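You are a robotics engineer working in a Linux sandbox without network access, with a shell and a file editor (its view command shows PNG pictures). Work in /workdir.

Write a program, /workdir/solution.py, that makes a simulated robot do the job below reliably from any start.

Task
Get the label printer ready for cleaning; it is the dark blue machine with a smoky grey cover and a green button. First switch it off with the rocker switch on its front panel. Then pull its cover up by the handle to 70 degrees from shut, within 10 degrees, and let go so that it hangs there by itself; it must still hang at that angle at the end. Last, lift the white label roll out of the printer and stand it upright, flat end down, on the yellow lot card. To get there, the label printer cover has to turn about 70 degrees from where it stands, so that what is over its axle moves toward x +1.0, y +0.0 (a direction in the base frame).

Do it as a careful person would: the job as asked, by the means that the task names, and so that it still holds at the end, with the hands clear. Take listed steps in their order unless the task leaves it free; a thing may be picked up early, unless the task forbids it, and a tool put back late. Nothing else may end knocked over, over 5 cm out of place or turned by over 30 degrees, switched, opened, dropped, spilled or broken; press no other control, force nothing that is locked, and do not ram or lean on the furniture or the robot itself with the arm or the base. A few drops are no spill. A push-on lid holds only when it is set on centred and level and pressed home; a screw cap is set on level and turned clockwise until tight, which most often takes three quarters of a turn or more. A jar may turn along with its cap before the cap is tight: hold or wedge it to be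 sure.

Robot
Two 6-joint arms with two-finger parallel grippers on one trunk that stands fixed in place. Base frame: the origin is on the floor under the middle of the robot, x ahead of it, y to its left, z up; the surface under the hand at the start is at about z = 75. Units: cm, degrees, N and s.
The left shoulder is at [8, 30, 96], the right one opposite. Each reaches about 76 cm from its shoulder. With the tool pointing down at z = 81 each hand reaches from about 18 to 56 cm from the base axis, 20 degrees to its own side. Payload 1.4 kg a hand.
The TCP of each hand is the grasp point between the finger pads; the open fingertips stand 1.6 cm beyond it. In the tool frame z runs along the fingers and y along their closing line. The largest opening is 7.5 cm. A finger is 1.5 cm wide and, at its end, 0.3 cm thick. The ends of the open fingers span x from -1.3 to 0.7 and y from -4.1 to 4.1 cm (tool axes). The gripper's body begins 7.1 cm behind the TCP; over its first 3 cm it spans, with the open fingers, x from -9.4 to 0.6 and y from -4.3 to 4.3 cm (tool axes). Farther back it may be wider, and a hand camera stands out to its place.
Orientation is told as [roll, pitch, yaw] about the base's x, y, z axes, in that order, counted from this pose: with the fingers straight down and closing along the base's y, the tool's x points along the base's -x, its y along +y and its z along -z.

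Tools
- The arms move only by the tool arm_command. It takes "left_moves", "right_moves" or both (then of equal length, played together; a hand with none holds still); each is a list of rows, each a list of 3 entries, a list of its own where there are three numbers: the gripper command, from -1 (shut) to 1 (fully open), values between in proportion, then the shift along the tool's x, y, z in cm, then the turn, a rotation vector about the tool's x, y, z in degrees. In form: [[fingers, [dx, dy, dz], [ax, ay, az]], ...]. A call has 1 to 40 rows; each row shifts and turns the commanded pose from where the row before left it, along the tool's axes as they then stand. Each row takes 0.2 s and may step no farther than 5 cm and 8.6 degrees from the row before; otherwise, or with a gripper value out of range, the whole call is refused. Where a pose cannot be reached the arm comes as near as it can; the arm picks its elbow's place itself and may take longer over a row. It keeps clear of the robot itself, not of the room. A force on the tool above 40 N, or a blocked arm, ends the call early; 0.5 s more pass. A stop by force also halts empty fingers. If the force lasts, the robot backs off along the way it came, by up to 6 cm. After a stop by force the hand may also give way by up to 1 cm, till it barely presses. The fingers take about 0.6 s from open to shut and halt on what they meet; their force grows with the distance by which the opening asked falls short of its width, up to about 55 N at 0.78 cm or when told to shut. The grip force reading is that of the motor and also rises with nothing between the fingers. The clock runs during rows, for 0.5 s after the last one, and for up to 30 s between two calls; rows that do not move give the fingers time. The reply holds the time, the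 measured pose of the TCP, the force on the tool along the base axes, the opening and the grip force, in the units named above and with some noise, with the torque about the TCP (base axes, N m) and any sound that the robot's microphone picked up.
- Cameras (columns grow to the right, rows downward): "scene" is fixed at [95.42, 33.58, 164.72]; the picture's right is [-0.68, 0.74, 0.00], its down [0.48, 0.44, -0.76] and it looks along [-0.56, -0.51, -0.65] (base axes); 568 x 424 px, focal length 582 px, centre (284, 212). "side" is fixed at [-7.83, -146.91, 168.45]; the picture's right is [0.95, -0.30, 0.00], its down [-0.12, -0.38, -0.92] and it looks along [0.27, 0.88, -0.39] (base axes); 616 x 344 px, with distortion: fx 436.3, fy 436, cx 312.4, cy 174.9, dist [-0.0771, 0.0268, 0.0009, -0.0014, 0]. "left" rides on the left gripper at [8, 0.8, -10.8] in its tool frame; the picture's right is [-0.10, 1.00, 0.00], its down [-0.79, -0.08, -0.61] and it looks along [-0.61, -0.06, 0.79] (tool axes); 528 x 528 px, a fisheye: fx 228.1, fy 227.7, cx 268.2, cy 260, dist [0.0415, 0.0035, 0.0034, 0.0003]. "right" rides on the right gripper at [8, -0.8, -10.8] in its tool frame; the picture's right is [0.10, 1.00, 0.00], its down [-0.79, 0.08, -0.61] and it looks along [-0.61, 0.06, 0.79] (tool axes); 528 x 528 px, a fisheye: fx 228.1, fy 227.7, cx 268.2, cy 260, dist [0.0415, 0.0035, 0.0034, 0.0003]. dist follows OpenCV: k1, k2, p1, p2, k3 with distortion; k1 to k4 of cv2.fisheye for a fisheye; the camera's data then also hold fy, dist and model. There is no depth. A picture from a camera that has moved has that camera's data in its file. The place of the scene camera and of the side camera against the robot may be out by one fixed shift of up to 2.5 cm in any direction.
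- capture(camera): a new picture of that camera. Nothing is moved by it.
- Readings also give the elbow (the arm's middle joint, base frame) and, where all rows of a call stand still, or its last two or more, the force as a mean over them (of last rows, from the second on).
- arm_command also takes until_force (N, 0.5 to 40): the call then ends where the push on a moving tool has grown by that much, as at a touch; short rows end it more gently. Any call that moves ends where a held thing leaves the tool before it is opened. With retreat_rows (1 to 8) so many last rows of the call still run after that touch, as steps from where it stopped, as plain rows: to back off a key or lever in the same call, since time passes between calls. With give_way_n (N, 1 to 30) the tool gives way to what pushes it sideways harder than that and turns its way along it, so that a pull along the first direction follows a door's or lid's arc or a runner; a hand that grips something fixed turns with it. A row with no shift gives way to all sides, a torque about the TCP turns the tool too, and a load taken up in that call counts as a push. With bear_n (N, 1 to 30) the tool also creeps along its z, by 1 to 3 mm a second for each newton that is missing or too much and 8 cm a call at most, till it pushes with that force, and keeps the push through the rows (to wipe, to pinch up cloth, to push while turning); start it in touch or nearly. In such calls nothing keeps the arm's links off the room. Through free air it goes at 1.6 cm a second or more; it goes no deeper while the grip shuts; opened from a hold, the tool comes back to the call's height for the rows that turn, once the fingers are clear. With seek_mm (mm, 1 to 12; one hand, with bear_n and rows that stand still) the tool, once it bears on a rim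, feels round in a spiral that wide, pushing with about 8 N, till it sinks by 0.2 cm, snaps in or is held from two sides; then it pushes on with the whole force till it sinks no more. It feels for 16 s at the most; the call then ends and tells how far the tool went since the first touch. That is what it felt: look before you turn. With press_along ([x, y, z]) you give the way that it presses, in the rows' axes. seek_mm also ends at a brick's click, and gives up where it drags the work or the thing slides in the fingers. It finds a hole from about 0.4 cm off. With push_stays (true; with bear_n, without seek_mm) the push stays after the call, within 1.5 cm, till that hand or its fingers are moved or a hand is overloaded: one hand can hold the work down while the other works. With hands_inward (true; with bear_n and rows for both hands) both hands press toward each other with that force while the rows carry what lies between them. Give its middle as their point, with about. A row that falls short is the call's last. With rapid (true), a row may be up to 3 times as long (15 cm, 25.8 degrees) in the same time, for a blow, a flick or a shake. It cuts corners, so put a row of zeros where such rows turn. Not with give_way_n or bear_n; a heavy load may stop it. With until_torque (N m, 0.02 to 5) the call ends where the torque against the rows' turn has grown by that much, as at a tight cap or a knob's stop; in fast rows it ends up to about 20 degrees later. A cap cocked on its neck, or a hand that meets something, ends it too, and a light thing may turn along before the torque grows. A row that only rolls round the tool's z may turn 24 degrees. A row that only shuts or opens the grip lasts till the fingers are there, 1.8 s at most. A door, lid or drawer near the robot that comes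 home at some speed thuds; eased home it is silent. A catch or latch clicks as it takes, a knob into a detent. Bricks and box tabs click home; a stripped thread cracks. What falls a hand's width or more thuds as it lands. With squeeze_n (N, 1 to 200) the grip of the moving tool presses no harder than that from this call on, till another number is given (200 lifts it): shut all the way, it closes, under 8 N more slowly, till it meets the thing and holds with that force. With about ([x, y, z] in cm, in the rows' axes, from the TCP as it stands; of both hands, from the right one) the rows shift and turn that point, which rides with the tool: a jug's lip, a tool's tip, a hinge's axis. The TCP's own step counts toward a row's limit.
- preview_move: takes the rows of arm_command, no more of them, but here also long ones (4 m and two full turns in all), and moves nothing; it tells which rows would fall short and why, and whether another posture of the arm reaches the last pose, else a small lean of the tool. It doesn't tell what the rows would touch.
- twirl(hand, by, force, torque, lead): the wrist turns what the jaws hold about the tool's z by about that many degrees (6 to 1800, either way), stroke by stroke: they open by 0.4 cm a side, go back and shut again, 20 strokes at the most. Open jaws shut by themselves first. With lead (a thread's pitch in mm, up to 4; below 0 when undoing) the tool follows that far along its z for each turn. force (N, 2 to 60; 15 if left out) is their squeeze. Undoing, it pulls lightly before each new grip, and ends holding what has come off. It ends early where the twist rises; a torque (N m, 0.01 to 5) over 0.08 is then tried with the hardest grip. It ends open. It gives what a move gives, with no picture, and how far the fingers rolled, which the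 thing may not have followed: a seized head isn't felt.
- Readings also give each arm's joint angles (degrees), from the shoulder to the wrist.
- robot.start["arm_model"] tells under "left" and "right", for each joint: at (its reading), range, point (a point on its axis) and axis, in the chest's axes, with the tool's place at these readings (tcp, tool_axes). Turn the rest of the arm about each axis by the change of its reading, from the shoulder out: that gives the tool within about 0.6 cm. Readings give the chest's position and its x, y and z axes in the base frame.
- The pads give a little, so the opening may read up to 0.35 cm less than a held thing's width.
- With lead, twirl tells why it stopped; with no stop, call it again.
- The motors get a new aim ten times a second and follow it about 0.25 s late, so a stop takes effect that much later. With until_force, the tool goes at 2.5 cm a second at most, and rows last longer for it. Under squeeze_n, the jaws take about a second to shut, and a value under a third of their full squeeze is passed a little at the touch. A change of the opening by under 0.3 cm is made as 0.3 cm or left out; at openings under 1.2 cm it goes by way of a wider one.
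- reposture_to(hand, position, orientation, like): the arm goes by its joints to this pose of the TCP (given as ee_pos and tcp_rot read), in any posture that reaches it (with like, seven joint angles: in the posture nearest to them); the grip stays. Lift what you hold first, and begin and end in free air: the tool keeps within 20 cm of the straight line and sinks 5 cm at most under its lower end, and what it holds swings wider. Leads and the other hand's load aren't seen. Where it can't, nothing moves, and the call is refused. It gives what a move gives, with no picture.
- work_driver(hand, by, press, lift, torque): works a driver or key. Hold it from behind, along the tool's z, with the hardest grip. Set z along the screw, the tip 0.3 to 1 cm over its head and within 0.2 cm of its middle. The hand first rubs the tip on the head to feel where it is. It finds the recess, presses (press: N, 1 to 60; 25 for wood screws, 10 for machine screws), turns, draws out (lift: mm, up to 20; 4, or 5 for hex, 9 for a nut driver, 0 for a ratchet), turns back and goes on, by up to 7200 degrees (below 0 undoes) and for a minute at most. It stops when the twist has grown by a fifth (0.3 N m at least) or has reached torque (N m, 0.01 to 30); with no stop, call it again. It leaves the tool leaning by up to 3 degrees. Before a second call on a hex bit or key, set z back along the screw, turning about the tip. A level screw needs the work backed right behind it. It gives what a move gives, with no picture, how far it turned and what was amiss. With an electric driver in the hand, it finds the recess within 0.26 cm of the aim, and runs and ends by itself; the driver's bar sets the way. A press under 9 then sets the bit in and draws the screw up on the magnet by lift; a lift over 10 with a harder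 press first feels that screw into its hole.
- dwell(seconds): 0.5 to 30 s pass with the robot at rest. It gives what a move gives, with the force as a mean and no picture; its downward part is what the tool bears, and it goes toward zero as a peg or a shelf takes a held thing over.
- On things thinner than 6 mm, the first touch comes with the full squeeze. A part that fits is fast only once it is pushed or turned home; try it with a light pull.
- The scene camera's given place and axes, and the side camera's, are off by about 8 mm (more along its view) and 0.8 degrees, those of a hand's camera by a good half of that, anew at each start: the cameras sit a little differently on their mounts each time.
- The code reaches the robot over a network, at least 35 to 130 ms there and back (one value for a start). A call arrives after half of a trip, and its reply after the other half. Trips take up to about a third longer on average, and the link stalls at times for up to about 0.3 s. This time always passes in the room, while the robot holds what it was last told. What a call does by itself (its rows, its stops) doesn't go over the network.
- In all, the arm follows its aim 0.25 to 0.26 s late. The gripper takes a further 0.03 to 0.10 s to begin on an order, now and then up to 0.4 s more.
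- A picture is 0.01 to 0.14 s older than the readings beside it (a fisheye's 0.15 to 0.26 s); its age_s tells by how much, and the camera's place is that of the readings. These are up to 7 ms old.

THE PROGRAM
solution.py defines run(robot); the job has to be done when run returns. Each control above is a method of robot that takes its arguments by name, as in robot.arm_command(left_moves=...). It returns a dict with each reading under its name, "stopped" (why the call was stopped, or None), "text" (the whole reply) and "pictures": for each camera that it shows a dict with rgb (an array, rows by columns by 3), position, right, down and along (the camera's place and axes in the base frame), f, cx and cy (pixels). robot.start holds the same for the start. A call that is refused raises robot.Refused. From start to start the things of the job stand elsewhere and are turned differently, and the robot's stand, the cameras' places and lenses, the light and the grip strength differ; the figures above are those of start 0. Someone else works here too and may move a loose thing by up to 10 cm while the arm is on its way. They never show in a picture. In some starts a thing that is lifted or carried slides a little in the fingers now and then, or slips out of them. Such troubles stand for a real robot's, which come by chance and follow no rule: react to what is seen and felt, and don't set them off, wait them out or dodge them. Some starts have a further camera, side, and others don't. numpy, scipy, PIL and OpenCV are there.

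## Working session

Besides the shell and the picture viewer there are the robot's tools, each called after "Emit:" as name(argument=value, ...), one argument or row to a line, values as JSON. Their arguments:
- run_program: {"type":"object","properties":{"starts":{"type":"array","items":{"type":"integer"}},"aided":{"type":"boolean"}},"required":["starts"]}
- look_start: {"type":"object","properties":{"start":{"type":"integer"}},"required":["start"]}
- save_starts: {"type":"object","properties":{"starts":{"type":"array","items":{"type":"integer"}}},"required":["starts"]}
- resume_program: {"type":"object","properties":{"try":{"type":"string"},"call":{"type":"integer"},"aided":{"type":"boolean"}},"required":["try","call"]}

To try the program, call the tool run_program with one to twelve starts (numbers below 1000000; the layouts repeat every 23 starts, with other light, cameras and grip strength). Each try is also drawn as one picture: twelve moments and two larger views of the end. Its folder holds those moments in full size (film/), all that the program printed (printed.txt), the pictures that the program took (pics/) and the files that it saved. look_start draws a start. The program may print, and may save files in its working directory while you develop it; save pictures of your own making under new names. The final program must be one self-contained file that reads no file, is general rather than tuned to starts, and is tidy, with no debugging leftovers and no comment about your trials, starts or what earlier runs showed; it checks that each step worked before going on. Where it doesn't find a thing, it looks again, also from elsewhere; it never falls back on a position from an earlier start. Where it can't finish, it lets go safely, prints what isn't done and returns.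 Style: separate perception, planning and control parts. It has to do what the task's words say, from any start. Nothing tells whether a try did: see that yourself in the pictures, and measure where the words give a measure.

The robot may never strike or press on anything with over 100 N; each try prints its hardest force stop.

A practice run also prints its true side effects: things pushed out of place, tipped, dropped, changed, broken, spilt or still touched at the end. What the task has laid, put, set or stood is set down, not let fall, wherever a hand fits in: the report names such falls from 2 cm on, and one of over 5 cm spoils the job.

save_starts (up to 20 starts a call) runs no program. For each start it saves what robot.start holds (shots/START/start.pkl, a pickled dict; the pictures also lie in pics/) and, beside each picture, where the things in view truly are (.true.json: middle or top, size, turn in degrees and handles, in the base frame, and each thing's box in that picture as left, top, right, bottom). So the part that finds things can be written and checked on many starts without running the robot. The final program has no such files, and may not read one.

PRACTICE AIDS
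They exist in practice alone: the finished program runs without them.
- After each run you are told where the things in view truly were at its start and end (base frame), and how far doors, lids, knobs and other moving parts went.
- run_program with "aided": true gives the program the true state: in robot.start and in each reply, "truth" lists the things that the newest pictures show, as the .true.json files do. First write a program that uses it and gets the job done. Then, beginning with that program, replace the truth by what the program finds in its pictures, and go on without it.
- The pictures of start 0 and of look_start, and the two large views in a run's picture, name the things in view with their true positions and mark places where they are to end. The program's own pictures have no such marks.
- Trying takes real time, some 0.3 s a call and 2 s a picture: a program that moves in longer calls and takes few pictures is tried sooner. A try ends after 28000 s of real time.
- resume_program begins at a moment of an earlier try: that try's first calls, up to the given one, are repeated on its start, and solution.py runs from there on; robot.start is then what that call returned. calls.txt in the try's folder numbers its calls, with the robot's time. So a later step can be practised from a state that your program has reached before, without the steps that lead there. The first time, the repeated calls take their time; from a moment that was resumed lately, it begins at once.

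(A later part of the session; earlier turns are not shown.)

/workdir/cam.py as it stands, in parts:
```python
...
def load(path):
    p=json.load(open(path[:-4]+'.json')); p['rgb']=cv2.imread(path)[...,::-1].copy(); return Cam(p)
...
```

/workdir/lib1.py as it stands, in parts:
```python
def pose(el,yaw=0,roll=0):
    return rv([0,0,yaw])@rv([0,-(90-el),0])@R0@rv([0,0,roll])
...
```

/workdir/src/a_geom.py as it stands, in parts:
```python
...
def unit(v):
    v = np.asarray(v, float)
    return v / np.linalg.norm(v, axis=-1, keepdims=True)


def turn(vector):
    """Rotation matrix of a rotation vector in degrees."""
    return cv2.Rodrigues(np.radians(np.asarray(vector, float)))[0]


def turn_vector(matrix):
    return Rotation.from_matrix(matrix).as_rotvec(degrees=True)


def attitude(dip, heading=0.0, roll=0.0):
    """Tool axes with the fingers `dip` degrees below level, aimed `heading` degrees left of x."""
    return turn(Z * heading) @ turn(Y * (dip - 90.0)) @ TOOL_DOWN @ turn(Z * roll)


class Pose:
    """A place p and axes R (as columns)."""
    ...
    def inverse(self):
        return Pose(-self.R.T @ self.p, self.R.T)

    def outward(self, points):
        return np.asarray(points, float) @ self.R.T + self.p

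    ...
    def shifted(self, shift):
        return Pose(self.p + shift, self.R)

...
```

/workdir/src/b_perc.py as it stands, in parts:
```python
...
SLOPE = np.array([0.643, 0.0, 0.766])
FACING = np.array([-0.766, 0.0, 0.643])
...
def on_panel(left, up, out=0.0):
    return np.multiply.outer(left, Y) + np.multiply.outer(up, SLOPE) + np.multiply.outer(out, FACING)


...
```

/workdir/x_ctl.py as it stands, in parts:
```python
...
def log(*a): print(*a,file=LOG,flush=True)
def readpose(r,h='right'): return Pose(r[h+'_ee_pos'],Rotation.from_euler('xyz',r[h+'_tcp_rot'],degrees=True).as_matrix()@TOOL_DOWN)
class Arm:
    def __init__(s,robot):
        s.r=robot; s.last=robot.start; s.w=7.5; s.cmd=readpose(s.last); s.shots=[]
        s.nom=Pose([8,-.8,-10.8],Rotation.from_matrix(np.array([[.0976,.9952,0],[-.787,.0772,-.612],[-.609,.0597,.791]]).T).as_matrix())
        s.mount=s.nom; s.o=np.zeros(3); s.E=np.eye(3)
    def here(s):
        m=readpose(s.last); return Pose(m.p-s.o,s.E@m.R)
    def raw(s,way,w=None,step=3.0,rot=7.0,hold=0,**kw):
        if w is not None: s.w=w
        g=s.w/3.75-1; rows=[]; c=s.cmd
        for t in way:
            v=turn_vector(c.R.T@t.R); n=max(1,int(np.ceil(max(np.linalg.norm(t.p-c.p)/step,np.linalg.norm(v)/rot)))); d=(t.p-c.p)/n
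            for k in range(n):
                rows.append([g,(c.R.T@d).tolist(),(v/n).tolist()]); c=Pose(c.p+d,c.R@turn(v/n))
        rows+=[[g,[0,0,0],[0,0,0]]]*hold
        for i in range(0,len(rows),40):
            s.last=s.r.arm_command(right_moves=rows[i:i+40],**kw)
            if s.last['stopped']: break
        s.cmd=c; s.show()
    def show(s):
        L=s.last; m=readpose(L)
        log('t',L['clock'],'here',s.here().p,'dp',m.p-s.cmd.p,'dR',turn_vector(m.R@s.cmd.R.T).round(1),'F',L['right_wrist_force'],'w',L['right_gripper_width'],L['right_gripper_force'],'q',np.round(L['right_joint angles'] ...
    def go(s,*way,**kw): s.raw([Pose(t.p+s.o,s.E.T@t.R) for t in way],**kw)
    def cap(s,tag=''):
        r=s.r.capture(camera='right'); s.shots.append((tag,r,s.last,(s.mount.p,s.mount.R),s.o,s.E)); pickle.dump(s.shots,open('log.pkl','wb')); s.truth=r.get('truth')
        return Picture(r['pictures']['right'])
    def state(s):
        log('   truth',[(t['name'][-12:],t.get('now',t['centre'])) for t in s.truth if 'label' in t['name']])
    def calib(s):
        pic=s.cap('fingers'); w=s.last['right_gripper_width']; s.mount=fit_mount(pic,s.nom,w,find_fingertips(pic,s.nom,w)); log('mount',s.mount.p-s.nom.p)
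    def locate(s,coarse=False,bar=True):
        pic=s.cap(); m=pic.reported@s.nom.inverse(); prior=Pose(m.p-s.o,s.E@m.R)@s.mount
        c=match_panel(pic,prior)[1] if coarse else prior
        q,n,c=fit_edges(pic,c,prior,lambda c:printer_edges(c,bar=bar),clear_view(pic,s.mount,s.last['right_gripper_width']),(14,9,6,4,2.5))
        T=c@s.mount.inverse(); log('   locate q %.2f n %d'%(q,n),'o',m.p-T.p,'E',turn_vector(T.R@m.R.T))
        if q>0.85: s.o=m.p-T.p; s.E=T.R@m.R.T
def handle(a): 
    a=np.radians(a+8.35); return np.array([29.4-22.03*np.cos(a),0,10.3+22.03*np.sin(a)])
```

View /workdir/v/a.png

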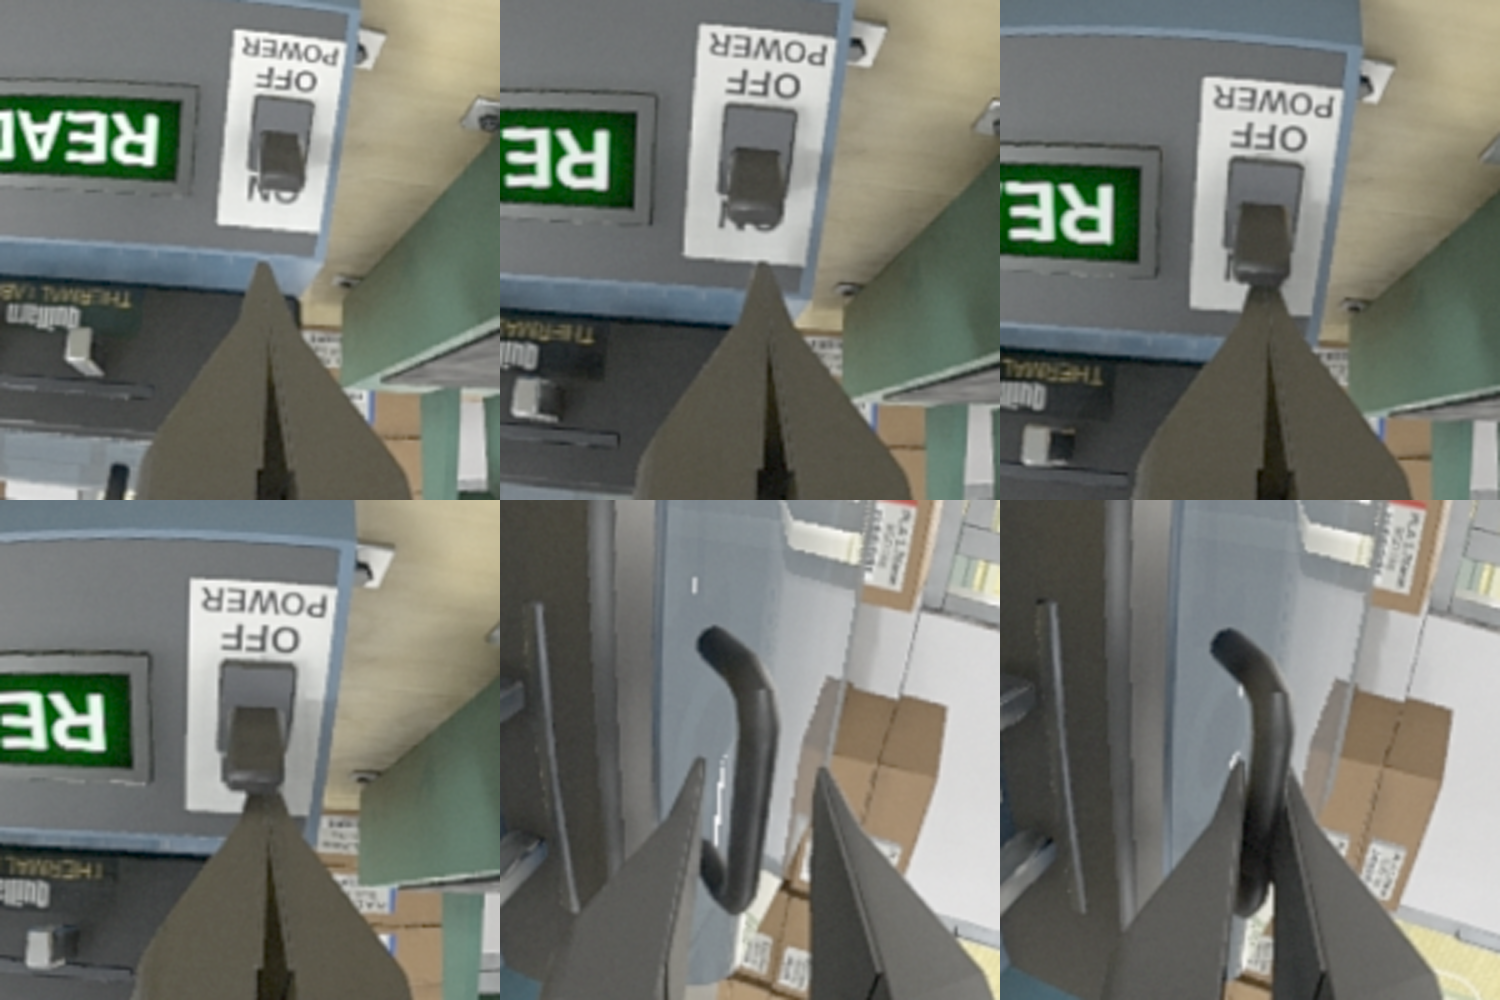

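```bash
cd /workdir; cat >> src/a_geom.py <<'E'


class Kinematics:
    """One arm's joints as the robot describes them, in the base frame."""

    STIFFNESS = np.array([80.0, 80.0, 80.0, 10.0, 10.0, 10.0])  # N m per radian

    def __init__(self, start, side):
        model = start["arm_model"][side]
        chest = Pose(start["chest position"], np.array(start["chest axes"], float).T)
        self.used = [i for i, axis in enumerate(model["axis"]) if np.linalg.norm(axis) > 0.5]
        self.home = np.array(model["at"], float)[self.used]
        self.limits = np.array(model["range"], float)[self.used]
        self.points = chest.outward(np.array(model["point"])[self.used])
        self.axes = unit(np.array(model["axis"])[self.used]) @ chest.R.T
        self.tool = chest @ Pose(model["tcp"], Rotation.from_matrix(np.array(model["tool_axes"]).T).as_matrix())

    def forward(self, joints):
        """The tool's pose and its Jacobian (cm and radians per radian)."""
        link, points, axes = Pose(np.zeros(3)), [], []
        for point, axis, change in zip(self.points, self.axes, joints - self.home):
            points.append(link.outward(point))
            axes.append(link.R @ axis)
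            swing = turn(axis * change)
            link = link @ Pose(point - swing @ point, swing)
        tool = link @ self.tool
        return tool, np.vstack([np.cross(axes, tool.p - np.array(points)).T, np.array(axes).T])

    def solve(self, pose, joints):
        """Joint angles for a pose, searched from `joints`, and by how much (about cm) they miss it."""
        weights = np.array([1, 1, 1, 20, 20, 20])
        for _ in range(40):
            tool, jacobian = self.forward(joints)
            miss = weights * np.concatenate([pose.p - tool.p, np.radians(turn_vector(pose.R @ tool.R.T))])
            if np.linalg.norm(miss) < 0.005:
                break
            jacobian = jacobian * weights[:, None]
            step = np.degrees(np.linalg.solve(jacobian.T @ jacobian + 0.5 * np.eye(6), jacobian.T @ miss))
            joints = np.clip(joints + step / max(1.0, np.abs(step).max() / 20), *self.limits.T)
        return joints, np.linalg.norm(miss)

    def loaded(self, pose, joints, force):
        """What to command so that the soft arm stands at `pose` while it pushes with `force`."""
        joints = self.solve(pose, joints)[0]
        rest, jacobian = self.forward(joints)
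        bend = np.degrees(jacobian[:3].T @ force / 100 / self.STIFFNESS)
        return pose @ rest.inverse() @ self.forward(np.clip(joints + bend, *self.limits.T))[0]
E
python3 - <<'E'
s=open('x_ctl.py').read()
s=s.replace("s.mount=s.nom; s.o","s.K=Kinematics(pickle.load(open('/workdir/shots/1/start.pkl','rb')) if 'arm_model' not in robot.start else robot.start,'right'); s.mount=s.nom; s.o")
s=s.replace("s.cmd=c; s.show()","s.cmd=readpose(s.last) if s.last['stopped'] else c; s.show()")
s=s.replace("    def cap(s","""    def q(s): return np.array(s.last['right_joint angles'])[s.K.used]
    def push(s,t,F,**kw): s.raw([s.K.loaded(Pose(t.p+s.o,s.E.T@t.R),s.q(),F)],**kw)
    def cap(s""")
open('x_ctl.py','w').write(s)
E
cat > e3.py <<'E'
def run(robot):
    T={t['name']:t for t in robot.start['truth']}
    a=Arm(robot)
    a.raw([Pose([36,-30,96],attitude(90)),Pose([27,-42,90],attitude(105))],w=3.5); a.calib()
    a.raw([Pose([36,-30,100],attitude(90))],w=0)
    a.o=np.array(T['label printer cover']['pivot'])-[29.4,0,10.3]
    a.go(Pose([-7,0,20],attitude(55))); a.locate(True)
    R=attitude(50); tip=np.array([.65,0,1.6])
    at=lambda v,n: Pose(on_panel(8.8,v,n)-R@tip,R)
    a.go(at(3,5)); a.locate()
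    a.go(at(2.6,1.1),step=1); a.locate(); a.state()
    a.go(at(1.0,1.1),step=.5)
    for F in np.arange(2,26,2):
        a.push(at(0.8,1.1),F*unit(-SLOPE-.1*FACING),step=1); h=a.here().outward(tip); log('   F',F,'tip',np.array([h[1],h@SLOPE,h@FACING]))
        a.cap(); a.state()
        if h@SLOPE<0.2: break
    a.go(at(1,1.3)); a.go(at(2,3),at(3,6)); a.locate(); a.state()
    if [t for t in a.truth if t['name']=='label printer power switch'][0]['now']>10: return
    R=attitude(20,0,90)
    a.go(Pose([-4,0,20],attitude(30)),Pose(handle(0)-R@Z*7,R),w=3); a.locate()
    a.go(Pose(handle(0)-R@Z*3,R)); a.locate()
    a.go(Pose(handle(0)-R@Z*0.1,R),step=1)
    a.go(w=0,hold=5,squeeze_n=25); a.cap(); a.state()
    def ang():
        d=a.here().p-[29.4,0,10.3]; return np.degrees(np.arctan2(d[2],-d[0]))-8.35, np.hypot(d[0],d[2])
    F=0
    for k in range(45):
        th,rad=ang(); goal=min(70,th+3)
        if th>68.5: break
        Rr=attitude(20-goal*17/70,0,90); tang=unit(handle(goal+.1)-handle(goal))
        a.push(Pose(handle(goal)-Rr@Z*.1,Rr),F*tang,step=1.5)
        t2,rad=ang(); log('   F',F,'ang %.1f rad %.2f'%(t2,rad),'dip %.1f'%np.degrees(-np.arcsin(a.here().R[2,2])))
        F=np.clip(F+0.5*(goal-t2),0,22)
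        if k%4==3: a.cap(); a.state()
    th,rad=ang(); h=a.here()
    if th<50: a.go(h); a.go(w=3,hold=4); return
    a.go(h); a.cap(); a.state()
    a.go(w=3,hold=4); a.cap(); a.state()
    a.go(h.shifted(-h.R@Z*8),step=1.5); a.cap(); a.state()
    a.go(Pose([3,0,30],attitude(10,0,90)),Pose([0,0,26],attitude(35)),w=7.5); a.locate(bar=False); a.state()
    a.go(Pose([5,0,24],attitude(45))); a.locate(bar=False)
    a.go(Pose([11,0,20],attitude(40))); a.locate(bar=False); log([t for t in a.truth if 'roll' in t['name']])
    robot.capture(camera='scene')
E
cat src/a_geom.py src/b_perc.py x_ctl.py e3.py > solution.py
```

```text
(no output)
```

Emit:
run_program(
  starts=[1],
  aided=true,
)

```text
start 1: the program ran to its end; ended at 17 s after 19 calls; force stops 0; side effects: none; picture: runs/007_start1/film.png
truly, at the start (base frame, cm): label printer power switch middle [48.2, -1.2, 82.8], turned to 50.0 degrees (shut 0.0, open 50.0); label printer cover middle [67.9, -10.0, 92.8], turned to -0.0 degrees (shut 0.0, open 100.0); lot card middle [29.0, -7.0, 75.0], turned -85.0 degrees; date coder heat switch middle [47.3, 34.0, 81.8], turned to -0.0 degrees (shut 0.0, open 50.0); check weigher power switch middle [49.2, -37.2, 82.8], turned to 50.0 degrees (shut 0.0, open 50.0); pre-inked stamp middle [35.0, -21.0, 78.9], turned -90.0 degrees; label printer print button middle [49.0, -17.8, 82.9], slid to -0.0 (shut 0.0, open 0.5); packing list middle [32.0, 20.0, 75.0], its own corners [[23.9, 10.0, 75.0], [38.6, 9.0, 75.0], [40.1, 30.0, 75.0], [25.4, 31.0, 75.0]], 100% lying open; sample pouch middle [32.0, 52.0, 75.2]; check weigher tare button middle [50.0, -58.0, 82.9], slid to -0.0 (shut 0.0, open 0.5); check weigher pan middle [65.5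, -48.0, 86.8], slid to -0.0 (shut -0.3, open 1.1); pouch sealer time dial middle [47.9, 62.0, 82.2], turned to 0.0 degrees (shut 0.0, open 120.0); date coder arm middle [70.0, 24.0, 105.8], turned to -0.0 degrees (shut 0.0, open 34.0); pouch sealer power switch middle [48.2, 69.5, 82.8], turned to 50.0 degrees (shut 0.0, open 50.0); sample pouch middle [32.0, 68.0, 75.2]; code scanner power switch middle [49.2, -72.0, 82.8], turned to 50.0 degrees (shut 0.0, open 50.0)
truly, at the end (base frame, cm): label printer power switch middle [48.2, -1.2, 82.8], turned to 49.7 degrees (shut 0.0, open 50.0); label printer cover middle [67.9, -10.0, 92.8], turned to -0.0 degrees (shut 0.0, open 100.0); lot card middle [29.0, -7.0, 75.0], turned -85.0 degrees; date coder heat switch middle [47.3, 34.0, 81.8], turned to -0.0 degrees (shut 0.0, open 50.0); label printer print button middle [49.0, -17.8, 82.9], slid to -0.0 (shut 0.0, open 0.5); packing list middle [32.0, 20.0, 75.0], its own corners [[23.9, 10.0, 75.0], [38.6, 9.0, 75.0], [40.1, 30.0, 75.0], [25.4, 31.0, 75.0]], 100% lying open; pre-inked stamp middle [35.0, -21.0, 78.9], turned -90.0 degrees; sample pouch middle [32.0, 52.0, 75.2]; pouch sealer time dial middle [47.9, 62.0, 82.2], turned to 0.0 degrees (shut 0.0, open 120.0); date coder arm middle [70.0, 24.0, 105.8], turned to -0.0 degrees (shut 0.0, open 34.0); check weigher power switch middle [49.2, -37.2, 82.8], turned to 50.0 degrees (shut 0.0, open 50.0); pouch sealer power switch middle [48.2, 69.5, 82.8], turned to 50.0 degrees (shut 0.0, open 50.0); sample pouch middle [32.0, 68.0, 75.2]
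truly, parts that move: label printer power switch turns from 0 (shut) to 50 (open) degrees: 50 at the start, 30.8 to 50 on the way, 49.7 at the end; label printer cover turns from 0 (shut) to 100 (open) degrees: -0 at the start, -0 to -0 on the way, -0 at the end; date coder heat switch turns from 0 (shut) to 50 (open) degrees: -0 at the start, -0 to -0 on the way, -0 at the end; check weigher power switch turns from 0 (shut) to 50 (open) degrees: 50 at the start, 50 to 50 on the way, 50 at the end; label printer print button slides from 0 (shut) to 5 (open) mm: -0 at the start, -0 to -0 on the way, -0 at the end; check weigher tare button slides from 0 (shut) to 5 (open) mm: -0 at the start, -0 to -0 on the way, -0 at the end; check weigher pan slides from -3 (shut) to 11 (open) mm: -0 at the start, -0 to -0 on the way, -0 at the end; pouch sealer time dial turns from 0 (shut) to 120 (open) degrees: 0 at the start, 0 to 0 on the way, 0 at the end
```

```bash
cd /workdir; d=$(ls -d runs/*|tail -1); echo $d; tail -n +10 $d/log.txt | sed -E "s/ dR \[[^]]*\]//; s/\('print button', -?0.0\)//; s/ q \[[^]]*\]//" | cut -c1-230
```

```text
runs/007_start1
   truth [('power switch', 50.0), ('rinter cover', -0.0), ]
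t 11.4 here [-0.58  8.74  3.3 ] dp [ 0.15 -0.06  0.18] F [1.4, 1.1, 0.3] w 0.0 46.1  
t 12.3 here [-0.73  8.76  3.14] dp [1.29 0.34 1.45] F [0.2, -2.3, 1.4] w 0.0 46.3  
   F 2 tip [8.76 1.01 1.12]
   truth [('power switch', 48.5), ('rinter cover', -0.0), ]
t 13.6 here [-0.95  8.85  3.04] dp [2.27 0.86 2.56] F [6.1, 3.2, 4.3] w 0.0 46.1  
   F 4 tip [8.85 0.79 1.22]
   truth [('power switch', 43.6), ('rinter cover', -0.0), ]
t 14.7 here [-1.47  8.89  2.62] dp [2.98 1.36 3.28] F [-1.1, -2.6, 4.2] w 0.0 46.2  
   F 6 tip [8.89 0.11 1.37]
   truth [('power switch', 30.8), ('rinter cover', -0.0), ]
t 15.7 here [-1.01  8.58  2.92] dp [-0.12 -0.22 -0.33] F [-1.9, -0.7, -0.5] w 0.0 45.6  
t 16.8 here [-3.16  8.76  7.01] dp [ 0.04 -0.04 -0.79] F [4.2, 2.3, -1.0] w 0.0 45.6  ['heard: click']
   locate q 1.00 n 219 o [49.03 -9.12 82.4 ] E [ 2.73  2.66 -2.74]
   truth [('power switch', 49.7), ('rinter cover', -0.0), ]
```

```bash
cd /workdir; sed -i 's/if h@SLOPE<0.2: break/if h@SLOPE<-0.75 or F>13: break/; s/a.push(at(0.8,1.1),F/a.push(at(min(0.8,a.here().outward(tip)@SLOPE-.2),1.1),F/; s/a.go(at(1,1.3)); a.go(at(2,3)/a.go(at(0.5,1.3)); a.go(at(1.5,3)/' e3.py; cat src/a_geom.py src/b_perc.py x_ctl.py e3.py > solution.py
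cat > lg.sh <<'E'
d=$(ls -d /workdir/runs/*|tail -1); echo $d; tail -n +${1:-1} $d/log.txt | sed -E "s/ dR \[[^]]*\]//; s/\('print button', -?0.0\)//; s/ q \[[^]]*\]//" | cut -c1-${2:-200}
E
```

```text
(no output)
```

Emit:
run_program(
  starts=[1],
  aided=true,
)

```text
start 1: the program ran to its end; ended at 64 s after 75 calls; force stops 0; side effects: none; picture: runs/008_start1/film.png
truly, at the start (base frame, cm): label printer power switch middle [48.2, -1.2, 82.8], turned to 50.0 degrees (shut 0.0, open 50.0); label printer cover middle [67.9, -10.0, 92.8], turned to -0.0 degrees (shut 0.0, open 100.0); lot card middle [29.0, -7.0, 75.0], turned -85.0 degrees; date coder heat switch middle [47.3, 34.0, 81.8], turned to -0.0 degrees (shut 0.0, open 50.0); check weigher power switch middle [49.2, -37.2, 82.8], turned to 50.0 degrees (shut 0.0, open 50.0); pre-inked stamp middle [35.0, -21.0, 78.9], turned -90.0 degrees; label printer print button middle [49.0, -17.8, 82.9], slid to -0.0 (shut 0.0, open 0.5); packing list middle [32.0, 20.0, 75.0], its own corners [[23.9, 10.0, 75.0], [38.6, 9.0, 75.0], [40.1, 30.0, 75.0], [25.4, 31.0, 75.0]], 100% lying open; sample pouch middle [32.0, 52.0, 75.2]; check weigher tare button middle [50.0, -58.0, 82.9], slid to -0.0 (shut 0.0, open 0.5); check weigher pan middle [65.5, -48.0, 86.8], slid to -0.0 (shut -0.3, open 1.1); pouch sealer time dial middle [47.9, 62.0, 82.2], turned to 0.0 degrees (shut 0.0, open 120.0); date coder arm middle [70.0, 24.0, 105.8], turned to -0.0 degrees (shut 0.0, open 34.0); pouch sealer power switch middle [48.2, 69.5, 82.8], turned to 50.0 degrees (shut 0.0, open 50.0); sample pouch middle [32.0, 68.0, 75.2]; code scanner power switch middle [49.2, -72.0, 82.8],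 turned to 50.0 degrees (shut 0.0, open 50.0)
truly, at the end (base frame, cm): label printer power switch middle [47.3, -1.2, 81.8], turned to -0.0 degrees (shut 0.0, open 50.0); label printer cover middle [75.5, -10.0, 101.7], turned to 69.1 degrees (shut 0.0, open 100.0); started label roll middle [65.1, -13.3, 87.5], turned 143.0 degrees; lot card middle [29.0, -7.0, 75.0], turned -85.0 degrees; date coder heat switch middle [47.3, 34.0, 81.8], turned to -0.0 degrees (shut 0.0, open 50.0); packing list middle [32.0, 20.0, 75.0], its own corners [[23.9, 10.0, 75.0], [38.6, 9.0, 75.0], [40.1, 30.0, 75.0], [25.4, 31.0, 75.0]], 100% lying open; label printer print button middle [49.0, -17.8, 82.9], slid to -0.0 (shut 0.0, open 0.5); sample pouch middle [32.0, 52.0, 75.2]; pouch sealer time dial middle [47.9, 62.0, 82.2], turned to 0.0 degrees (shut 0.0, open 120.0); date coder arm middle [70.0, 24.0, 105.8], turned to -0.0 degrees (shut 0.0, open 34.0); check weigher power switch middle [49.2, -37.2, 82.8], turned to 50.0 degrees (shut 0.0, open 50.0); pre-inked stamp middle [35.0, -21.0, 78.9], turned -90.0 degrees; pouch sealer power switch middle [48.2, 69.5, 82.8], turned to 50.0 degrees (shut 0.0, open 50.0); sample pouch middle [32.0, 68.0, 75.2]; check weigher pan middle [65.5, -48.0, 86.8], slid to -0.0 (shut -0.3, open 1.1)
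truly, parts that move: label printer power switch turns from 0 (shut) to 50 (open) degrees: 50 at the start, -0 to 50 on the way, -0 at the end; label printer cover turns from 0 (shut) to 100 (open) degrees: -0 at the start, -0 to 69.5 on the way, 69.1 at the end; date coder heat switch turns from 0 (shut) to 50 (open) degrees: -0 at the start, -0 to -0 on the way, -0 at the end; check weigher power switch turns from 0 (shut) to 50 (open) degrees: 50 at the start, 50 to 50 on the way, 50 at the end; label printer print button slides from 0 (shut) to 5 (open) mm: -0 at the start, -0 to -0 on the way, -0 at the end; check weigher tare button slides from 0 (shut) to 5 (open) mm: -0 at the start, -0 to -0 on the way, -0 at the end; check weigher pan slides from -3 (shut) to 11 (open) mm: -0 at the start, -0 to -0 on the way, -0 at the end; pouch sealer time dial turns from 0 (shut) to 120 (open) degrees: 0 at the start, 0 to 0 on the way, 0 at the end
```

```bash
cd /workdir; sh lg.sh 15 | grep -v "^t .* w [01]\.[0-9]* [0-9.]* *$"
```

```text
/workdir/runs/008_start1
   F 4 tip [8.91 0.87 1.28]
   truth [('power switch', 47.1), ('rinter cover', -0.0), ]
t 14.6 here [-1.94  8.9   2.29] dp [2.59 1.38 3.04] F [-2.3, -3.1, 4.9] w 0.0 46.2  ['heard: click']
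   F 6 tip [ 8.9  -0.46  1.53]
   truth [('power switch', -0.0), ('rinter cover', -0.0), ]
   F 8 tip [ 8.97 -0.62  1.64]
   truth [('power switch', -0.0), ('rinter cover', -0.0), ]
   F 10 tip [ 8.95 -0.79  1.65]
   truth [('power switch', -0.0), ('rinter cover', -0.0), ]
   locate q 1.00 n 219 o [49.04 -9.11 82.33] E [ 2.83  2.52 -2.78]
   truth [('power switch', -0.0), ('rinter cover', -0.0), ]
t 24.2 here [ 1.09  0.18 16.35] dp [0.06 0.18 0.45] F [-0.5, 0.2, 4.3] w 2.99 0.0  
   locate q 0.98 n 207 o [49.06 -9.63 82.16] E [3.45 1.78 0.59]
t 25.4 here [ 4.44  0.07 14.56] dp [-0.34  0.07  0.03] F [-4.3, -2.6, -1.5] w 2.99 0.0  
   locate q 0.94 n 180 o [49.07 -9.62 82.21] E [3.9  1.13 0.95]
t 26.6 here [ 7.21 -0.04 13.92] dp [-0.3  -0.04  0.38] F [-4.8, -2.2, -0.3] w 2.99 0.2  
   truth [('power switch', -0.0), ('rinter cover', -0.0), ]
   F 0 ang -0.3 rad 22.40 dip 20.8
   F 1.4296256112637726 ang -0.1 rad 22.39 dip 20.8
   F 2.8373620471770833 ang 0.1 rad 22.39 dip 20.7
   F 4.207038184595114 ang 0.3 rad 22.35 dip 20.7
   truth [('power switch', -0.0), ('rinter cover', 0.0), ]
   F 5.648761353252457 ang 0.6 rad 22.32 dip 20.6
   F 6.961516796250378 ang 0.8 rad 22.30 dip 20.6
   F 8.392059331608795 ang 0.9 rad 22.30 dip 20.5
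   F 9.813923082362935 ang 1.2 rad 22.29 dip 20.3
   truth [('power switch', -0.0), ('rinter cover', 0.2), ]
   F 11.193529867670827 ang 1.4 rad 22.28 dip 20.2
   F 12.562487216352993 ang 21.6 rad 22.92 dip 8.7
   F 4.002996532317679 ang 28.3 rad 22.60 dip 10.8
   F 2.103437978445326 ang 31.9 rad 22.47 dip 12.2
   truth [('power switch', -0.0), ('rinter cover', 32.6), ('d label roll', [65.1, -13.3, 87.5]), ]
   F 1.8306497035345561 ang 35.0 rad 22.42 dip 11.4
   F 1.788049354967578 ang 37.9 rad 22.42 dip 10.7
   F 1.8333812943209562 ang 40.7 rad 22.39 dip 10.0
   F 1.9374874638765736 ang 43.3 rad 22.34 dip 9.5
   truth [('power switch', -0.0), ('rinter cover', 44.1), ('d label roll', [65.1, -13.3, 87.5]), , ('e label core', [91.0, -10.0, 77.7])]
   F 2.129941828722755 ang 46.0 rad 22.31 dip 8.8
   F 2.259206571708541 ang 48.7 rad 22.29 dip 8.1
   F 2.440815398302286 ang 51.3 rad 22.25 dip 7.4
   F 2.6218074289658784 ang 54.1 rad 22.23 dip 7.0
   truth [('power switch', -0.0), ('rinter cover', 54.9), ('d label roll', [65.1, -13.3, 87.5]), , ('e label core', [91.0, -10.0, 77.7])]
   F 2.7218342759416014 ang 56.7 rad 22.24 dip 6.3
   F 2.9137703749023967 ang 59.5 rad 22.20 dip 5.6
   F 3.0256621299403985 ang 62.0 rad 22.20 dip 5.0
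   F 3.2555232356871056 ang 64.7 rad 22.21 dip 4.6
   truth [('power switch', -0.0), ('rinter cover', 65.2), ('d label roll', [65.1, -13.3, 87.5]), , ('e label core', [91.0, -10.0, 77.7])]
   F 3.449812568552195 ang 66.8 rad 22.18 dip 4.4
   F 3.8858019441165066 ang 68.9 rad 22.18 dip 4.3
   truth [('power switch', -0.0), ('rinter cover', 69.5), ('d label roll', [65.1, -13.3, 87.5]), ('e label core', [91.0, -10.0, 77.7]), ]
t 55.4 here [24.37 -0.13 32.09] dp [-0.12  0.26  0.16] F [-4.4, -1.3, -1.4] w 3.01 0.1  
   truth [('power switch', -0.0), ('rinter cover', 69.5), ('d label roll', [65.1, -13.3, 87.5]), ('e label core', [91.0, -10.0, 77.7]), ]
t 57.2 here [16.93 -0.12 31.58] dp [ 0.42  0.06 -0.95] F [6.7, 1.6, 0.5] w 3.01 0.0  
   truth [('power switch', -0.0), ('rinter cover', 69.1), ('d label roll', [65.1, -13.3, 87.5]), , ('e label core', [91.0, -10.0, 77.7])]
t 61.6 here [ 0.   -0.11 26.2 ] dp [ 0.   -0.11  0.2 ] F [-4.9, -5.7, -4.6] w 7.45 0.0  
   locate q 1.00 n 70 o [50.11 -9.72 83.69] E [ 4.62 -2.76 -0.98]
   truth [('power switch', -0.0), ('rinter cover', 69.1), ('d label roll', [65.1, -13.3, 87.5]), ]
t 63.0 here [ 4.99  0.09 24.5 ] dp [-0.01  0.09  0.5 ] F [-4.6, -2.5, -1.8] w 7.45 0.0  
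   locate q 1.00 n 66 o [52.05 -9.44 82.84] E [ 3.94 -6.07 -1.95]
t 64.1 here [ 3.86 -0.29 24.54] dp [-7.14 -0.29  4.54] F [1.1, 0.6, 0.7] w 7.45 0.0  ["right hand out of reach, approached as far as the arm can: row 1 (row 1: the arm can't take that pose from this p
   locate q 1.00 n 63 o [52.16 -9.42 82.76] E [ 4.45 -6.1  -2.06]
[{'name': 'started label roll', 'centre': [65.1, -13.3, 87.5], 'size': [7.2, 7.2, 5.5], 'yaw': 143.0, 'tilt': 0, 'foot_top_z': [84.8, 90.3]}]
```

```bash
cd /workdir; ls; cat src/a_geom.py; ls runs/008_start1 runs/008_start1/pics
```

```text
ba.py
cam.py
dev.py
e1.py
e2.py
e3.py
f1.py
fit1.pkl
k1.py
lg.sh
lib0.py
lib1.py
mont.py
pics
runs
shots
solution.py
src
start0
summ.py
t1.py
t2.py
t3.py
v
x_ctl.py
import cv2
import numpy as np
from scipy.optimize import least_squares
from scipy.spatial.transform import Rotation

# ======================================================================================
# Geometry
# ======================================================================================

X, Y, Z = np.eye(3)
TOOL_DOWN = np.diag([-1.0, 1.0, -1.0])


def unit(v):
    v = np.asarray(v, float)
    return v / np.linalg.norm(v, axis=-1, keepdims=True)


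def turn(vector):
    """Rotation matrix of a rotation vector in degrees."""
    return cv2.Rodrigues(np.radians(np.asarray(vector, float)))[0]


def turn_vector(matrix):
    return Rotation.from_matrix(matrix).as_rotvec(degrees=True)


def attitude(dip, heading=0.0, roll=0.0):
    """Tool axes with the fingers `dip` degrees below level, aimed `heading` degrees left of x."""
    return turn(Z * heading) @ turn(Y * (dip - 90.0)) @ TOOL_DOWN @ turn(Z * roll)


class Pose:
    """A place p and axes R (as columns)."""

    def __init__(self, p, R=np.eye(3)):
        self.p = np.array(p, float)
        self.R = np.array(R, float)

    def __matmul__(self, other):
        return Pose(self.p + self.R @ other.p, self.R @ other.R)

    def inverse(self):
        return Pose(-self.R.T @ self.p, self.R.T)

    def outward(self, points):
        return np.asarray(points, float) @ self.R.T + self.p

    def inward(self, points):
        return (np.asarray(points, float) - self.p) @ self.R

    def shifted(self, shift):
        return Pose(self.p + shift, self.R)

    def nudged(self, change):
        """Shifted by change[:3] and turned on the spot by the rotation vector change[3:]."""
        return Pose(self.p + change[:3], turn(change[3:]) @ self.R)


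class Picture:
    """A hand camera's fisheye picture, with the camera's pose as the motors report it."""

    def __init__(self, data):
        self.rgb = np.asarray(data["rgb"], np.float32)
        axes = np.array([data["right"], data["down"], data["along"]], float).T
        self.reported = Pose(data["position"], Rotation.from_matrix(axes).as_matrix())
        self.focal = np.array([data["f"], data.get("fy", data["f"])], float)
        self.centre = np.array([data["cx"], data["cy"]], float)
        self.dist = np.array(data["dist"], float)

    def _stretch(self, angle):
        square, k = angle * angle, self.dist
        return 1 + square * (k[0] + square * (k[1] + square * (k[2] + square * k[3])))

    def project(self, camera, points):
        local = camera.inward(points)
        radius = np.hypot(local[..., 0], local[..., 1]) + 1e-9
        angle = np.arctan2(radius, local[..., 2])
        return local[..., :2] * (angle * self._stretch(angle) / radius)[..., None] * self.focal + self.centre

    def rays(self, camera, pixels):
        flat = (np.asarray(pixels, float) - self.centre) / self.focal
        radius = np.linalg.norm(flat, axis=-1, keepdims=True) + 1e-9
        angle = radius
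        for _ in range(6):
            angle = radius / self._stretch(angle)
        return np.concatenate([flat * np.sin(angle) / radius, np.cos(angle)], -1) @ camera.R.T

    def sample(self, pixels, layer=None):
        """Values of the picture, or of a layer of its size, at a 2-D array of pixel places."""
        pixels = np.asarray(pixels, np.float32)
        return cv2.remap(self.rgb if layer is None else layer, pixels[..., 0], pixels[..., 1], cv2.INTER_LINEAR)


class Kinematics:
    """One arm's joints as the robot describes them, in the base frame."""

    STIFFNESS = np.array([80.0, 80.0, 80.0, 10.0, 10.0, 10.0])  # N m per radian

    def __init__(self, start, side):
        model = start["arm_model"][side]
        chest = Pose(start["chest position"], np.array(start["chest axes"], float).T)
        self.used = [i for i, axis in enumerate(model["axis"]) if np.linalg.norm(axis) > 0.5]
        self.home = np.array(model["at"], float)[self.used]
        self.limits = np.array(model["range"], float)[self.used]
        self.points = chest.outward(np.array(model["point"])[self.used])
        self.axes = unit(np.array(model["axis"])[self.used]) @ chest.R.T
        self.tool = chest @ Pose(model["tcp"], Rotation.from_matrix(np.array(model["tool_axes"]).T).as_matrix())

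    def forward(self, joints):
        """The tool's pose and its Jacobian (cm and radians per radian)."""
        link, points, axes = Pose(np.zeros(3)), [], []
        for point, axis, change in zip(self.points, self.axes, joints - self.home):
            points.append(link.outward(point))
            axes.append(link.R @ axis)
            swing = turn(axis * change)
            link = link @ Pose(point - swing @ point, swing)
        tool = link @ self.tool
        return tool, np.vstack([np.cross(axes, tool.p - np.array(points)).T, np.array(axes).T])

    def solve(self, pose, joints):
        """Joint angles for a pose, searched from `joints`, and by how much (about cm) they miss it."""
        weights = np.array([1, 1, 1, 20, 20, 20])
        for _ in range(40):
            tool, jacobian = self.forward(joints)
            miss = weights * np.concatenate([pose.p - tool.p, np.radians(turn_vector(pose.R @ tool.R.T))])
            if np.linalg.norm(miss) < 0.005:
                break
            jacobian = jacobian * weights[:, None]
            step = np.degrees(np.linalg.solve(jacobian.T @ jacobian + 0.5 * np.eye(6), jacobian.T @ miss))
            joints = np.clip(joints + step / max(1.0, np.abs(step).max() / 20), *self.limits.T)
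        return joints, np.linalg.norm(miss)

    def loaded(self, pose, joints, force):
        """What to command so that the soft arm stands at `pose` while it pushes with `force`."""
        joints = self.solve(pose, joints)[0]
        rest, jacobian = self.forward(joints)
        bend = np.degrees(jacobian[:3].T @ force / 100 / self.STIFFNESS)
        return pose @ rest.inverse() @ self.forward(np.clip(joints + bend, *self.limits.T))[0]
runs/008_start1:
calls.txt
film
film.png
log.pkl
log.txt
pics
printed.txt
solution.py

runs/008_start1/pics:
000_left.json
000_left.png
000_right.json
000_right.png
000_scene.json
000_scene.png
000_side.json
000_side.png
002_right.json
002_right.png
006_right.json
006_right.png
008_right.json
008_right.png
010_right.json
010_right.png
014_right.json
014_right.png
016_right.json
016_right.png
018_right.json
018_right.png
020_right.json
020_right.png
023_right.json
023_right.png
026_right.json
026_right.png
029_right.json
029_right.png
031_right.json
031_right.png
034_right.json
034_right.png
040_right.json
040_right.png
046_right.json
046_right.png
052_right.json
052_right.png
057_right.json
057_right.png
063_right.json
063_right.png
068_right.json
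068_right.png
073_right.json
073_right.png
075_right.json
075_right.png
077_right.json
077_right.png
080_right.json
080_right.png
083_right.json
083_right.png
085_right.json
085_right.png
086_scene.json
086_scene.png
```

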